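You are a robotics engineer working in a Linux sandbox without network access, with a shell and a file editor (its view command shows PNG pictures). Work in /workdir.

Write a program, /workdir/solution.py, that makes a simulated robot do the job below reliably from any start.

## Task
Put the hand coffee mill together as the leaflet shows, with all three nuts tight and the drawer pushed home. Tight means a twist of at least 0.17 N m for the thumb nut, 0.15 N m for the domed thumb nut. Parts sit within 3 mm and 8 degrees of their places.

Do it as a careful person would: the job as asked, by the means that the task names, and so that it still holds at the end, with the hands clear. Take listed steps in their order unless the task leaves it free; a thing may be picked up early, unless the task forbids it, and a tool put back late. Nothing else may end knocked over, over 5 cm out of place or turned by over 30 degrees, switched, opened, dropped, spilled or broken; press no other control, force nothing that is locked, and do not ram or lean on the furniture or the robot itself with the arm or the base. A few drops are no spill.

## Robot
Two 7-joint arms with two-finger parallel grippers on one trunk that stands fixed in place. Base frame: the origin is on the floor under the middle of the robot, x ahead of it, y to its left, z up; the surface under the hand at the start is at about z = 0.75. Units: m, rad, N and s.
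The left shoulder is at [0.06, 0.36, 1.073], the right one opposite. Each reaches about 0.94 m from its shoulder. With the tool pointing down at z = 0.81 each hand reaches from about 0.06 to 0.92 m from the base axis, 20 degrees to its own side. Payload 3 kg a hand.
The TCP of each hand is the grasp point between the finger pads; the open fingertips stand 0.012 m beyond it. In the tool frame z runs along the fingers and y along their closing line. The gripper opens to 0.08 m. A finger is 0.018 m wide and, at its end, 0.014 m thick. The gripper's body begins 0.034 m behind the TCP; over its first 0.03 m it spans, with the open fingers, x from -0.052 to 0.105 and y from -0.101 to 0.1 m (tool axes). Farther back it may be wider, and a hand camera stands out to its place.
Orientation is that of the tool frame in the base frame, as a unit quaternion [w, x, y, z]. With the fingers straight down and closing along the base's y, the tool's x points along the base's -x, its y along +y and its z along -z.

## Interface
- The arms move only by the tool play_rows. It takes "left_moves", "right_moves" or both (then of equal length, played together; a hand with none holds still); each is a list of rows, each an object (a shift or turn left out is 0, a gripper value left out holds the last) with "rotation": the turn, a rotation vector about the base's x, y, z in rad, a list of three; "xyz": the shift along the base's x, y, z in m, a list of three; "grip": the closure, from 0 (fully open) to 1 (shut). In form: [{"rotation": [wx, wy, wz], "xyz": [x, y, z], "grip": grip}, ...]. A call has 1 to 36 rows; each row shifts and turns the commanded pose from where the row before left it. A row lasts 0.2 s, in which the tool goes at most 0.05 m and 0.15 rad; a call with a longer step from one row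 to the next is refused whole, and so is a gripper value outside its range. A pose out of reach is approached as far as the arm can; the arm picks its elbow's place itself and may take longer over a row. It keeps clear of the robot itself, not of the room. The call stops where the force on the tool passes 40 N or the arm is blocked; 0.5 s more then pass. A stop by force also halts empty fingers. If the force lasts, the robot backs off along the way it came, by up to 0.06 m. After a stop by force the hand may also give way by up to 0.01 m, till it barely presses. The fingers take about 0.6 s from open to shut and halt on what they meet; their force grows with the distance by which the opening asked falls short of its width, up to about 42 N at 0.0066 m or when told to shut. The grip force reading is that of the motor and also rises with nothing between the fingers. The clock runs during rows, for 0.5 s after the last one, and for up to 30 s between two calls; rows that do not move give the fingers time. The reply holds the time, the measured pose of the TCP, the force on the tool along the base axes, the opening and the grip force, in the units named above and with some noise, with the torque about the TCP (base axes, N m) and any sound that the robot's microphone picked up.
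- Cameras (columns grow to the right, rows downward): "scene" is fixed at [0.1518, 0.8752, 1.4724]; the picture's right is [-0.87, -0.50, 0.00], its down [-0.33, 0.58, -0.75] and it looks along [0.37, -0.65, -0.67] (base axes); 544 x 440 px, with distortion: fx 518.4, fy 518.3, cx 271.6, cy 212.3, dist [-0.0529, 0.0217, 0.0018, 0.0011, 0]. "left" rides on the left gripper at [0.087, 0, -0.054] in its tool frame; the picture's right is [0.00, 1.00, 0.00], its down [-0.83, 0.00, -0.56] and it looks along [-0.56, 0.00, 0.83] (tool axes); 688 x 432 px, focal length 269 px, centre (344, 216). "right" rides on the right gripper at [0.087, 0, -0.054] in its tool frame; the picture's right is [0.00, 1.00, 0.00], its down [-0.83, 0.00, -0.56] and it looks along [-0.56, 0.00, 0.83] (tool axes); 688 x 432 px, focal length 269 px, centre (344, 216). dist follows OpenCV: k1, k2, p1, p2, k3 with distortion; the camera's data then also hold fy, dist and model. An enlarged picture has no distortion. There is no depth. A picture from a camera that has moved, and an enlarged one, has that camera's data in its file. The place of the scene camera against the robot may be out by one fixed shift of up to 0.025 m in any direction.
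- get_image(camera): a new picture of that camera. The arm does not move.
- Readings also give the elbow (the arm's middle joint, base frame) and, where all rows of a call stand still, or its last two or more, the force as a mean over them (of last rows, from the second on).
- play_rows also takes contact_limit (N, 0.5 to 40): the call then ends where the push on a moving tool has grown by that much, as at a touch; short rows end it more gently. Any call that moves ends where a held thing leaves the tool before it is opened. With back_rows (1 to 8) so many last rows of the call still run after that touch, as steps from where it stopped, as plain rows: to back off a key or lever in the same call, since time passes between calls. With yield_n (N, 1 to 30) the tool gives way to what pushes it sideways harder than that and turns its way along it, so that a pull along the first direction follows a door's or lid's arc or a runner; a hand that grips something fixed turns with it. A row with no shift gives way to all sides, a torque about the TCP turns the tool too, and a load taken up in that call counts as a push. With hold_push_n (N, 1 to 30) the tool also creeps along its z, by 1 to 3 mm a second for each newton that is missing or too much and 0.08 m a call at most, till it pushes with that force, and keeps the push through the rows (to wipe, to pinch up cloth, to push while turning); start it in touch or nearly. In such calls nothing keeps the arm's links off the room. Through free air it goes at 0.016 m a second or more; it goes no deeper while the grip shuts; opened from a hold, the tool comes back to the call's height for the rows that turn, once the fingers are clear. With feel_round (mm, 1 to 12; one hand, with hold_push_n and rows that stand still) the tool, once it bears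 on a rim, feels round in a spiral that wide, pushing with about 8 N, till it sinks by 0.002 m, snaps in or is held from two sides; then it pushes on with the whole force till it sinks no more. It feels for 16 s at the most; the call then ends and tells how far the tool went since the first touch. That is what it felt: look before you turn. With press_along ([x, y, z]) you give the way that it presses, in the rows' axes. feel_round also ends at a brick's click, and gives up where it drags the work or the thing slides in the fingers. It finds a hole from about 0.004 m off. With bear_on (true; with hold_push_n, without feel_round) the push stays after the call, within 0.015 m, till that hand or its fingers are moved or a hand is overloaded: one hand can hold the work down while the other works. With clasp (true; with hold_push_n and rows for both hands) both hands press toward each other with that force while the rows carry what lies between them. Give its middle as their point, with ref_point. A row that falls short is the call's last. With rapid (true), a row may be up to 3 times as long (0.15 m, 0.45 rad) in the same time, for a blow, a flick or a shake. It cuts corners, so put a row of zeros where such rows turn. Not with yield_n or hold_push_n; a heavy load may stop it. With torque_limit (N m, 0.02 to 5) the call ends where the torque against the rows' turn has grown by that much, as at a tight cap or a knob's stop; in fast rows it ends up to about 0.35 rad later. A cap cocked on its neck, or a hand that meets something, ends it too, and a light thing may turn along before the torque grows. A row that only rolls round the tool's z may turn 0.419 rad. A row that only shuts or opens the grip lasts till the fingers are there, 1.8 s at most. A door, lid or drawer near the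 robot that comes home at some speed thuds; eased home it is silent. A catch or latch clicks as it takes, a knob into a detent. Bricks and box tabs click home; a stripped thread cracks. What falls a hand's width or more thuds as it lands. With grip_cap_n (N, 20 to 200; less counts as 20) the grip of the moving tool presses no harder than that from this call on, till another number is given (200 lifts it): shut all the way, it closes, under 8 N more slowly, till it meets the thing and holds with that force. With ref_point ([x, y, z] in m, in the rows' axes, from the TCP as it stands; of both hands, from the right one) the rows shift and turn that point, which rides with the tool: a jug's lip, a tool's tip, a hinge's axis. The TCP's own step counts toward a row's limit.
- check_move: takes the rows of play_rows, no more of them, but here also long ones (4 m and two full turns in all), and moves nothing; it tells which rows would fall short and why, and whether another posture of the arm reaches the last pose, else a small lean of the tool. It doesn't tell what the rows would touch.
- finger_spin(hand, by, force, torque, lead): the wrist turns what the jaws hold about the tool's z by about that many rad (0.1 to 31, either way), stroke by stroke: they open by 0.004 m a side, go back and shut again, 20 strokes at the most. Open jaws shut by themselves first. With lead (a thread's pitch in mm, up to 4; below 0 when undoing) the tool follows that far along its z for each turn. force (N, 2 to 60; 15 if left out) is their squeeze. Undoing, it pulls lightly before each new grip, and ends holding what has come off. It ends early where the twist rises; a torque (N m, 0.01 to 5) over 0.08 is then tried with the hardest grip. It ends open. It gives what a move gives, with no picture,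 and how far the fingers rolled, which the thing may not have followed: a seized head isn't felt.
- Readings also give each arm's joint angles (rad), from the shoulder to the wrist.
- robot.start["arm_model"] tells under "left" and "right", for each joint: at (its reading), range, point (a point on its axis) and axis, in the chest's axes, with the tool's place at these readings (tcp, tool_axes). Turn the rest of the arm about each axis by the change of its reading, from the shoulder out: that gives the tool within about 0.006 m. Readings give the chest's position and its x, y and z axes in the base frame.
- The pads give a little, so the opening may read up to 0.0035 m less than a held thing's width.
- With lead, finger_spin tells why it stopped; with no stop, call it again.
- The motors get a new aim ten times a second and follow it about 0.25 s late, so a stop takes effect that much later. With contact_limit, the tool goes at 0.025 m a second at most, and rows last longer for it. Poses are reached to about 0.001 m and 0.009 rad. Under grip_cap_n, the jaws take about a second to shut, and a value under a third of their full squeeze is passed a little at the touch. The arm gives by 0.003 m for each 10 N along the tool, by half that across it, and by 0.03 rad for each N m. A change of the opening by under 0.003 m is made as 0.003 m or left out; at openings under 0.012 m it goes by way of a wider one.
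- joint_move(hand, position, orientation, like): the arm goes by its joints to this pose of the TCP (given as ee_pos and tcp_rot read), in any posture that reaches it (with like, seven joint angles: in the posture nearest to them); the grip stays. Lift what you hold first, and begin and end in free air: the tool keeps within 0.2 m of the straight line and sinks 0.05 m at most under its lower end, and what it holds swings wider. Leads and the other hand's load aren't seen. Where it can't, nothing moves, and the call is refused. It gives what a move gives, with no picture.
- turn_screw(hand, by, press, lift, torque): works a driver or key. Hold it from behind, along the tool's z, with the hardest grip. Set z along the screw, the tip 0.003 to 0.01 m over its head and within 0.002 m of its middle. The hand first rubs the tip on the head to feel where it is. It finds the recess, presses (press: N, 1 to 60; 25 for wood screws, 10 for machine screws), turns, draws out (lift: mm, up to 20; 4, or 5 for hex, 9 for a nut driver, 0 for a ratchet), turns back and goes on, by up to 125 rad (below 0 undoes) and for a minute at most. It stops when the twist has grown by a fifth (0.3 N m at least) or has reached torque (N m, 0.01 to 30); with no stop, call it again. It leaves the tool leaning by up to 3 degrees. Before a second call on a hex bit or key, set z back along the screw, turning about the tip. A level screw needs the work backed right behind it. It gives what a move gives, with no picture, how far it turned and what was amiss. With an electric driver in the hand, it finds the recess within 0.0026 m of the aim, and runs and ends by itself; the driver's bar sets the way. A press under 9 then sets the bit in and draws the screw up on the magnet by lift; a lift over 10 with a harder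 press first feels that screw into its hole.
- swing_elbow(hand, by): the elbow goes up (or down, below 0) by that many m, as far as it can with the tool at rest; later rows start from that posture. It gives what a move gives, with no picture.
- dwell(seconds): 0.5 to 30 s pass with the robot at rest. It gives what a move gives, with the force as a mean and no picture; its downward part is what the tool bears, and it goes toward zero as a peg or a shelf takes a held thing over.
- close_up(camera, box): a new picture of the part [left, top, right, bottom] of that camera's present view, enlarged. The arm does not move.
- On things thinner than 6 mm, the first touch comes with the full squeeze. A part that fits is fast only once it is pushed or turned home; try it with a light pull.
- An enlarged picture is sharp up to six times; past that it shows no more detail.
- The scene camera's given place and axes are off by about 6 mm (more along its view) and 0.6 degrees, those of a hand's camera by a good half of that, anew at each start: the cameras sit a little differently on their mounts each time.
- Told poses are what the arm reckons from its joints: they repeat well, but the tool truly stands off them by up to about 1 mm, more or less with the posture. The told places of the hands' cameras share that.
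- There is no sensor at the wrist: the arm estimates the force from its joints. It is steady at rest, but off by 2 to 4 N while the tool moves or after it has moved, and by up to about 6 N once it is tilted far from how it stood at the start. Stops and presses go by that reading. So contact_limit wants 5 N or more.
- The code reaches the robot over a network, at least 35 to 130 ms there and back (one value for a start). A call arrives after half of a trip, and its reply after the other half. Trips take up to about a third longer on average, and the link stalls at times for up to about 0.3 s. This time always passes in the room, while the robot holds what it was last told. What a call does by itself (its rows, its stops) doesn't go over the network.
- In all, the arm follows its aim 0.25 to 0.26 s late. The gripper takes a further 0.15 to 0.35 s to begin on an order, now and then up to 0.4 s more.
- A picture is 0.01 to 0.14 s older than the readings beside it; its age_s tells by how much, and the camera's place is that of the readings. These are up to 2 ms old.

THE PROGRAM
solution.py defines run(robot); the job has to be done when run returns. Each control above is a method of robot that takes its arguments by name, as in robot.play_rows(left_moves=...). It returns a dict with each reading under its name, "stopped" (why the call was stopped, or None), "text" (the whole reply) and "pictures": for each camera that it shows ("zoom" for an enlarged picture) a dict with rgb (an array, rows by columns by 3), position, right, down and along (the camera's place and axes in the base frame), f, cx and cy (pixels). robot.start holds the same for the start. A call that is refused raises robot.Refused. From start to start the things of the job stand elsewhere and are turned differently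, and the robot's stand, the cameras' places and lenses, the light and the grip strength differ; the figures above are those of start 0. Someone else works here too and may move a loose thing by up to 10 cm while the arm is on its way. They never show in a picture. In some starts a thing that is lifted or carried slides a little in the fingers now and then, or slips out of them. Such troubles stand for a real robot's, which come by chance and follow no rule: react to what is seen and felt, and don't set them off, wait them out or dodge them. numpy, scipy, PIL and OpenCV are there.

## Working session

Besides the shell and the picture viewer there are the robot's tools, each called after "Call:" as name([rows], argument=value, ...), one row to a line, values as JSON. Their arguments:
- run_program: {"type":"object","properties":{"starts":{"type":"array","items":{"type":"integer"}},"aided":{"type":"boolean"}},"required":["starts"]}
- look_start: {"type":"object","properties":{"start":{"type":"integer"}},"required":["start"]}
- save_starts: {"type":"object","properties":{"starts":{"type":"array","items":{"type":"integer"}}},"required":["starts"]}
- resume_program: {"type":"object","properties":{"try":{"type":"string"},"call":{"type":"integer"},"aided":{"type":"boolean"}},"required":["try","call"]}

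Start 0 reads:
t: 0.0
left_ee_pos: [0.4731, 0.3902, 1.1225]
left_tcp_rot: [-0.001, 0.001, 1.0, 0.0]
left_ft_force: [0.0, 0.0, 0.0]
left_wrist_torque: [0.0, 0.0, 0.0]
left_opening: 0.0801
left_finger_force: 0.1
left_joint angles: [-0.094, -0.443, 0.019, 2.389, 0.009, 1.196, -0.08]
left_elbow: [-0.001, 0.353, 1.394]
right_ee_pos: [0.5654, -0.0155, 1.13]
right_tcp_rot: [0.0, 0.0, 1.0, 0.0]
right_ft_force: [0.0, 0.0, 0.0]
right_wrist_torque: [0.0, 0.0, 0.0]
right_opening: 0.0801
right_finger_force: 0.1
right_joint angles: [0.515, 0.162, 0.089, 1.709, -0.016, 1.272, 0.607]
right_elbow: [0.1709, -0.288, 1.3719]
chest position: [0.0, 0.0001, 1.073]
chest axes: [[1.0, 0.0, 0.0], [0.0, 1.0, 0.0], [0.0, 0.0, 1.0]]
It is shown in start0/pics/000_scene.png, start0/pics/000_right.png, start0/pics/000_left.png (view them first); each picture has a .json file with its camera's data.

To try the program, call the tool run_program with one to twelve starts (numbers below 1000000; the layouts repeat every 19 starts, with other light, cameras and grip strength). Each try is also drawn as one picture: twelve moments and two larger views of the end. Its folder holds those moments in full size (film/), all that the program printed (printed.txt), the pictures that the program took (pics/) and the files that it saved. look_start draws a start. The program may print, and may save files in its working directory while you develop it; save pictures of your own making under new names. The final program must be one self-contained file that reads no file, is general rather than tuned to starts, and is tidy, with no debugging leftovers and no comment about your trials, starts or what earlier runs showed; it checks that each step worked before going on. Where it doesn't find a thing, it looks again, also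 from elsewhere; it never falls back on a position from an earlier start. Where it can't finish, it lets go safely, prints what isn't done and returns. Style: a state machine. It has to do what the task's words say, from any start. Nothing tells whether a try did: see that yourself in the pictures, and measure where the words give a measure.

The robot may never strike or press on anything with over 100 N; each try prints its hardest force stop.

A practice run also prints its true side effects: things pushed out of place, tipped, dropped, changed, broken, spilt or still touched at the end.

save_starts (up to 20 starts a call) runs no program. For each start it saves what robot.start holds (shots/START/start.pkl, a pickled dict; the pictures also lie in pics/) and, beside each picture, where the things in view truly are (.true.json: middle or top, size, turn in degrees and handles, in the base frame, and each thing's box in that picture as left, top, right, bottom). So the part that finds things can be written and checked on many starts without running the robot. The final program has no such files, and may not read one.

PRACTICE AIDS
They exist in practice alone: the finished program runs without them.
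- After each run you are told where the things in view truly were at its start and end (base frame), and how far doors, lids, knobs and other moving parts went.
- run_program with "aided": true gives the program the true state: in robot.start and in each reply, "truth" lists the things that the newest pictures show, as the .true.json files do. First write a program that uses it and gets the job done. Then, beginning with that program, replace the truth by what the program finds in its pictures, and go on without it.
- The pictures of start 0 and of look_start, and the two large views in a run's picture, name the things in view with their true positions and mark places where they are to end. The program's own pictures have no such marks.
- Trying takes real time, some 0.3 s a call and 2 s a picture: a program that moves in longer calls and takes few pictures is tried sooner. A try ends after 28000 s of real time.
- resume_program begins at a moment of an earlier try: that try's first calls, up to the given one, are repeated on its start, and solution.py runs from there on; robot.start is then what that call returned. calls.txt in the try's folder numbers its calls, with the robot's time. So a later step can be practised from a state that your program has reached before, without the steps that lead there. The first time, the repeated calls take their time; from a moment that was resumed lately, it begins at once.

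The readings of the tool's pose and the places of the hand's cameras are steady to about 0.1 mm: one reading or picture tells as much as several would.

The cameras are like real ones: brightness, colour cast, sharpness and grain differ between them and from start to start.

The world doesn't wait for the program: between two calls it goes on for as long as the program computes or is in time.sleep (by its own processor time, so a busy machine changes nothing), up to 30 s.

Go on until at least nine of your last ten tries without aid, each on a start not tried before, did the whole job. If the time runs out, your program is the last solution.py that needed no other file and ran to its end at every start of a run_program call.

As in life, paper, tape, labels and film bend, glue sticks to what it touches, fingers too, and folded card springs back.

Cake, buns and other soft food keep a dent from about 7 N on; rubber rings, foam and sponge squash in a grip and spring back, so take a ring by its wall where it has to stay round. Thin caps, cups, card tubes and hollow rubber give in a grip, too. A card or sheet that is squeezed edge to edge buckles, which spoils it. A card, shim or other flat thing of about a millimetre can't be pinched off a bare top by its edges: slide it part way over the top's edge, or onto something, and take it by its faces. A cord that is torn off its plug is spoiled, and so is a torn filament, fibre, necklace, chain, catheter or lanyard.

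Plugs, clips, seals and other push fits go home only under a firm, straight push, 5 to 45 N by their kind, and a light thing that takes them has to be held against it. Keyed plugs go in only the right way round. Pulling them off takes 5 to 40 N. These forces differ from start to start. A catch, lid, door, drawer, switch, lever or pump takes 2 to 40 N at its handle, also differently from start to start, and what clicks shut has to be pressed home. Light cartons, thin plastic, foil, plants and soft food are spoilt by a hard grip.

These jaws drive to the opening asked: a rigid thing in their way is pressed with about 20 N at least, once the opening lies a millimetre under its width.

```bash
cd /workdir; ls -laR . | head -50; cat start0/pics/*.json; nproc; free -g; python3 -V
```

```text
.:
total 16
drwxr-xr-x  4 agent agent 4096 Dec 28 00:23 .
drwxr-xr-x 22 root  root  4096 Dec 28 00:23 ..
drwxr-xr-x  2 agent agent 4096 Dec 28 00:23 pics
drwxr-xr-x  3 agent agent 4096 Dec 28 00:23 start0

./pics:
total 8
drwxr-xr-x 2 agent agent 4096 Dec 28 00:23 .
drwxr-xr-x 4 agent agent 4096 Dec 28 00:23 ..

./start0:
total 12
drwxr-xr-x 3 agent agent 4096 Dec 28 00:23 .
drwxr-xr-x 4 agent agent 4096 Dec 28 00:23 ..
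drwxr-xr-x 2 agent agent 4096 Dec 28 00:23 pics

./start0/pics:
total 1260
drwxr-xr-x 2 agent agent   4096 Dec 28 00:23 .
drwxr-xr-x 3 agent agent   4096 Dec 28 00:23 ..
-rw-r--r-- 1 agent agent    196 Jan  1  1970 000_left.json
-rw-r--r-- 1 agent agent 426396 Jan  1  1970 000_left.png
-rw-r--r-- 1 agent agent    195 Jan  1  1970 000_right.json
-rw-r--r-- 1 agent agent 454283 Jan  1  1970 000_right.png
-rw-r--r-- 1 agent agent    276 Jan  1  1970 000_scene.json
-rw-r--r-- 1 agent agent 384534 Jan  1  1970 000_scene.png
{"position": [0.3872, 0.3903, 1.1763], "right": [0.0013, 1.0, 0.0001], "down": [0.8268, -0.0011, 0.5625], "along": [0.5625, -0.0006, -0.8268], "f": 269.1, "cx": 344.0, "cy": 216.0, "age_s": 0.042}{"position": [0.4785, -0.0154, 1.1842], "right": [-0.0005, 1.0, -0.0003], "down": [0.8262, 0.0006, 0.5633], "along": [0.5633, -0.0, -0.8262], "f": 269.1, "cx": 344.0, "cy": 216.0, "age_s": 0.041}{"position": [0.1518, 0.8752, 1.4724], "right": [-0.8672, -0.498, 0.0], "down": [-0.3321, 0.5783, -0.7452], "along": [0.3711, -0.6462, -0.6668], "f": 518.4, "cx": 271.6, "cy": 212.3, "fy": 518.3, "dist": [-0.0529, 0.0217, 0.0018, 0.0011, 0], "model": "radial", "age_s": 0.119}2
               total        used        free      shared  buff/cache   available
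Mem:               3           0           3           0           0           3
Swap:              0           0           0
Python 3.13.15
```

View /workdir/start0/pics/000_scene.png

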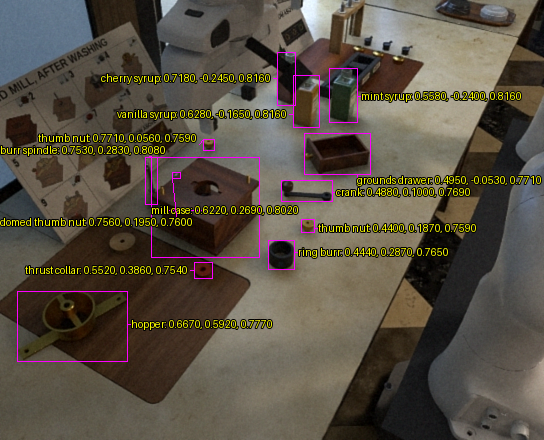

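View /workdir/start0/pics/000_right.png

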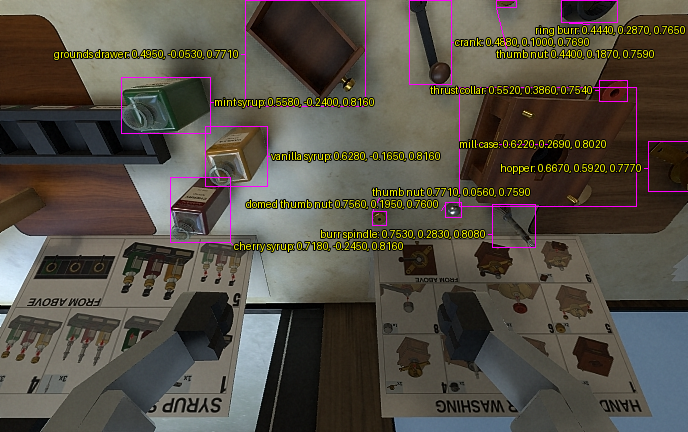

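View /workdir/start0/pics/000_left.png

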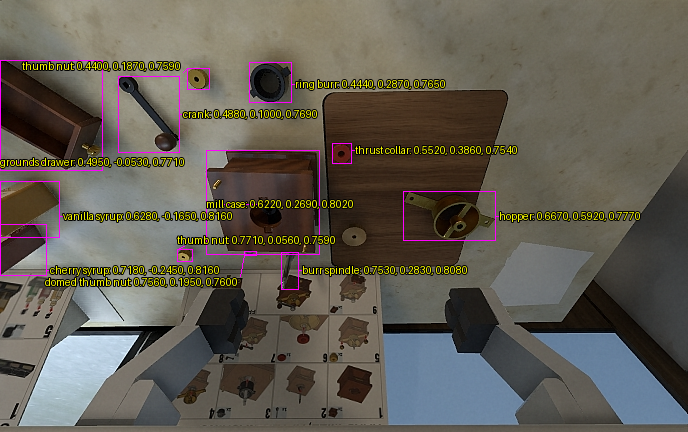

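Call:
save_starts(starts=[0,1,2,3,4,5,6,7,8,9,10,11,12,13,14,15,16,17,18])

```text
shots/0: start.pkl, pics/000_scene.true.json, pics/000_right.true.json, pics/000_left.true.json
shots/1: start.pkl, pics/000_scene.true.json, pics/000_right.true.json, pics/000_left.true.json
shots/2: start.pkl, pics/000_scene.true.json, pics/000_right.true.json, pics/000_left.true.json
shots/3: start.pkl, pics/000_scene.true.json, pics/000_right.true.json, pics/000_left.true.json
shots/4: start.pkl, pics/000_scene.true.json, pics/000_right.true.json, pics/000_left.true.json
shots/5: start.pkl, pics/000_scene.true.json, pics/000_right.true.json, pics/000_left.true.json
shots/6: start.pkl, pics/000_scene.true.json, pics/000_right.true.json, pics/000_left.true.json
shots/7: start.pkl, pics/000_scene.true.json, pics/000_right.true.json, pics/000_left.true.json
shots/8: start.pkl, pics/000_scene.true.json, pics/000_right.true.json, pics/000_left.true.json
shots/9: start.pkl, pics/000_scene.true.json, pics/000_right.true.json, pics/000_left.true.json
shots/10: start.pkl, pics/000_scene.true.json, pics/000_right.true.json, pics/000_left.true.json
shots/11: start.pkl, pics/000_scene.true.json, pics/000_right.true.json, pics/000_left.true.json
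shots/12: start.pkl, pics/000_scene.true.json, pics/000_right.true.json, pics/000_left.true.json
shots/13: start.pkl, pics/000_scene.true.json, pics/000_right.true.json, pics/000_left.true.json
shots/14: start.pkl, pics/000_scene.true.json, pics/000_right.true.json, pics/000_left.true.json
shots/15: start.pkl, pics/000_scene.true.json, pics/000_right.true.json, pics/000_left.true.json
shots/16: start.pkl, pics/000_scene.true.json, pics/000_right.true.json, pics/000_left.true.json
shots/17: start.pkl, pics/000_scene.true.json, pics/000_right.true.json, pics/000_left.true.json
shots/18: start.pkl, pics/000_scene.true.json, pics/000_right.true.json, pics/000_left.true.json
```

```bash
cd /workdir; ls -R shots | head -40; cat shots/0/pics/*left.true.json; python3 -c "
import pickle
s=pickle.load(open('shots/0/start.pkl','rb'))
for k,v in s.items():
    if k=='pictures':
        for c,p in v.items(): print(c,{a:(b if a!='rgb' else b.shape) for a,b in p.items()})
    else: print(k,v)
"; pip list 2>/dev/null; which gcc g++ cc
```

```text
shots:
0
1
10
11
12
13
14
15
16
17
18
2
3
4
5
6
7
8
9

shots/0:
pics
start.pkl

shots/0/pics:
000_left.json
000_left.png
000_left.true.json
000_right.json
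000_right.png
000_right.true.json
000_scene.json
000_scene.png
000_scene.true.json

shots/1:
pics
start.pkl

{"time_s": 0.0, "things": [{"name": "mill case", "centre": [0.622, 0.269, 0.802], "size": [0.148, 0.148, 0.105], "yaw": -2.0, "tilt": 0, "foot_top_z": [0.75, 0.855], "box": [206, 150, 319, 254]}, {"name": "burr spindle", "centre": [0.753, 0.283, 0.808], "size": [0.034, 0.034, 0.117], "yaw": -66.0, "tilt": 0, "foot_top_z": [0.75, 0.867], "box": [281, 252, 298, 289]}, {"name": "ring burr", "centre": [0.444, 0.287, 0.765], "size": [0.065, 0.047, 0.031], "yaw": -62.0, "tilt": 0, "foot_top_z": [0.75, 0.781], "box": [249, 62, 291, 102]}, {"name": "hopper", "centre": [0.667, 0.592, 0.777], "size": [0.186, 0.082, 0.054], "yaw": 71.0, "tilt": 0, "foot_top_z": [0.75, 0.804], "box": [403, 191, 495, 240]}, {"name": "thrust collar", "centre": [0.552, 0.386, 0.754], "size": [0.032, 0.032, 0.008], "yaw": -53.0, "tilt": 0, "foot_top_z": [0.75, 0.758], "box": [332, 143, 351, 163]}, {"name": "crank", "centre": [0.488, 0.1, 0.769], "size": [0.108, 0.026, 0.038], "yaw": 25.0, "tilt": 0, "foot_top_z": [0.75, 0.788], "box": [118, 76, 179, 152]}, {"name": "grounds drawer", "centre": [0.495, -0.053, 0.771], "size": [0.09, 0.143, 0.042], "yaw": 137.0, "tilt": 0, "foot_top_z": [0.75, 0.792], "box": [0, 60, 102, 170]}, {"name": "thumb nut", "centre": [0.44, 0.187, 0.759], "size": [0.025, 0.025, 0.018], "yaw": -108.0, "tilt": 0, "foot_top_z": [0.75, 0.768], "box": [187, 68, 209, 89]}, {"name": "thumb nut", "centre": [0.771, 0.056, 0.759], "size": [0.025, 0.025, 0.018], "yaw": 58.0, "tilt": 0, "foot_top_z": [0.75, 0.768], "box": [177, 249, 192, 261]}, {"name": "domed thumb nut", "centre": [0.756, 0.195, 0.76], "size": [0.025, 0.025, 0.02], "yaw": 28.0, "tilt": 0, "foot_top_z": [0.75, 0.769],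 "box": [244, 251, 256, 255]}, {"name": "vanilla syrup", "centre": [0.628, -0.165, 0.816], "size": [0.05, 0.05, 0.132], "yaw": -84.0, "tilt": 0, "foot_top_z": [0.75, 0.882], "box": [0, 181, 59, 237]}, {"name": "mint syrup", "centre": [0.558, -0.24, 0.816], "size": [0.05, 0.05, 0.132], "yaw": -87.0, "tilt": 0, "foot_top_z": [0.75, 0.882]}, {"name": "cherry syrup", "centre": [0.718, -0.245, 0.816], "size": [0.05, 0.05, 0.132], "yaw": -98.0, "tilt": 0, "foot_top_z": [0.75, 0.882], "box": [0, 224, 46, 275]}]}stopped None
text t: 0.0
left_ee_pos: [0.4731, 0.3902, 1.1225]
left_tcp_rot: [-0.001, 0.001, 1.0, 0.0]
left_ft_force: [0.0, 0.0, 0.0]
left_wrist_torque: [0.0, 0.0, 0.0]
left_opening: 0.0801
left_finger_force: 0.1
left_joint angles: [-0.094, -0.443, 0.019, 2.389, 0.009, 1.196, -0.08]
left_elbow: [-0.001, 0.353, 1.394]
right_ee_pos: [0.5654, -0.0155, 1.13]
right_tcp_rot: [0.0, 0.0, 1.0, 0.0]
right_ft_force: [0.0, 0.0, 0.0]
right_wrist_torque: [0.0, 0.0, 0.0]
right_opening: 0.0801
right_finger_force: 0.1
right_joint angles: [0.515, 0.162, 0.089, 1.709, -0.016, 1.272, 0.607]
right_elbow: [0.1709, -0.288, 1.3719]
chest position: [0.0, 0.0001, 1.073]
chest axes: [[1.0, 0.0, 0.0], [0.0, 1.0, 0.0], [0.0, 0.0, 1.0]]
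t 0.0
left_ee_pos [0.4731, 0.3902, 1.1225]
left_tcp_rot [-0.001, 0.001, 1.0, 0.0]
left_ft_force [0.0, 0.0, 0.0]
left_wrist_torque [0.0, 0.0, 0.0]
left_opening 0.0801
left_finger_force 0.1
left_joint angles [-0.094, -0.443, 0.019, 2.389, 0.009, 1.196, -0.08]
left_elbow [-0.001, 0.353, 1.394]
right_ee_pos [0.5654, -0.0155, 1.13]
right_tcp_rot [0.0, 0.0, 1.0, 0.0]
right_ft_force [0.0, 0.0, 0.0]
right_wrist_torque [0.0, 0.0, 0.0]
right_opening 0.0801
right_finger_force 0.1
right_joint angles [0.515, 0.162, 0.089, 1.709, -0.016, 1.272, 0.607]
right_elbow [0.1709, -0.288, 1.3719]
chest position [0.0, 0.0001, 1.073]
chest axes [[1.0, 0.0, 0.0], [0.0, 1.0, 0.0], [0.0, 0.0, 1.0]]
scene {'position': array([0.1518, 0.8752, 1.4724]), 'right': array([-0.8672, -0.498 ,  0.    ]), 'down': array([-0.3321,  0.5783, -0.7452]), 'along': array([ 0.3711, -0.6462, -0.6668]), 'f': 518.4, 'cx': 271.6, 'cy': 212.3, 'fy': 518.3, 'dist': array([-0.0529,  0.0217,  0.0018,  0.0011,  0.    ]), 'model': 'radial', 'age_s': 0.119, 'rgb': (440, 544, 3)}
right {'position': array([ 0.4785, -0.0154,  1.1842]), 'right': array([-5.e-04,  1.e+00, -3.e-04]), 'down': array([8.262e-01, 6.000e-04, 5.633e-01]), 'along': array([ 0.5633, -0.    , -0.8262]), 'f': 269.1, 'cx': 344.0, 'cy': 216.0, 'age_s': 0.041, 'rgb': (432, 688, 3)}
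left {'position': array([0.3872, 0.3903, 1.1763]), 'right': array([1.3e-03, 1.0e+00, 1.0e-04]), 'down': array([ 0.8268, -0.0011,  0.5625]), 'along': array([ 5.625e-01, -6.000e-04, -8.268e-01]), 'f': 269.1, 'cx': 344.0, 'cy': 216.0, 'age_s': 0.042, 'rgb': (432, 688, 3)}
arm_model {'left': {'at': [-0.09355, -0.44331, 0.01868, 2.38988, 0.00803, 1.1959, -0.08063], 'range': [[-2.86234, 2.86234], [-1.72788, 1.72788], [-2.86234, 2.86234], [0.10472, 3.03687], [-2.86234, 2.86234], [-0.57596, 3.12414], [-3.64774, 2.07694]], 'point': [[0.06, 0.36, 0.0], [0.06, 0.36, 0.0], [-0.0749, 0.3473, 0.2855], [-0.0006, 0.3528, 0.3208], [0.3857, 0.383, 0.2566], [0.3857, 0.383, 0.2566], [0.4733, 0.3901, 0.1495]], 'axis': [[0.0, 0.0, -1.0], [-0.0935, 0.9956, 0.0], [0.427, 0.0401, -0.9034], [-0.0767, 0.997, 0.008], [-0.9272, -0.0743, 0.3671], [-0.0797, 0.9968, 0.0005], [0.001, -0.0004, 1.0]], 'slides': [False, False, False, False, False, False, False], 'tcp': [0.4732, 0.3901, 0.0495], 'tool_axes': [[-1.0, 0.001, 0.001], [0.001, 1.0, 0.0004], [-0.001, 0.0004, -1.0]]}, 'right': {'at': [0.51557, 0.16232, 0.08971, 1.70868, -0.01501, 1.27165, 0.60807], 'range': [[-2.86234, 2.86234], [-1.72788, 1.72788], [-2.86234, 2.86234], [0.10472, 3.03687], [-2.86234, 2.86234], [-0.57596, 3.12414], [-3.64774, 2.07694]], 'point': [[0.06, -0.36, 0.0], [0.06, -0.36, 0.0], [0.1044, -0.3348, 0.3118], [0.1713, -0.2884, 0.2986], [0.4931, -0.0658, 0.2641], [0.4931, -0.0658, 0.2641], [0.5652, -0.0155, 0.1571]], 'axis': [[0.0, 0.0, 1.0], [-0.493, 0.87, 0.0], [0.1406, 0.0797, 0.9869], [-0.5679, 0.823, 0.0145], [0.784, 0.5462, -0.2951], [-0.5716, 0.8205, 0.0001], [-0.0003, -0.0001, -1.0]], 'slides': [False, False, False, False, False, False, False], 'tcp': [0.5652, -0.0155, 0.0571], 'tool_axes': [[-1.0, -0.0004, 0.0003], [-0.0004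, 1.0, -0.0001], [-0.0003, -0.0001, -1.0]]}}which: no gcc in (/usr/local/sbin:/usr/local/bin:/usr/sbin:/usr/bin:/sbin:/bin)
which: no g++ in (/usr/local/sbin:/usr/local/bin:/usr/sbin:/usr/bin:/sbin:/bin)
which: no cc in (/usr/local/sbin:/usr/local/bin:/usr/sbin:/usr/bin:/sbin:/bin)
```

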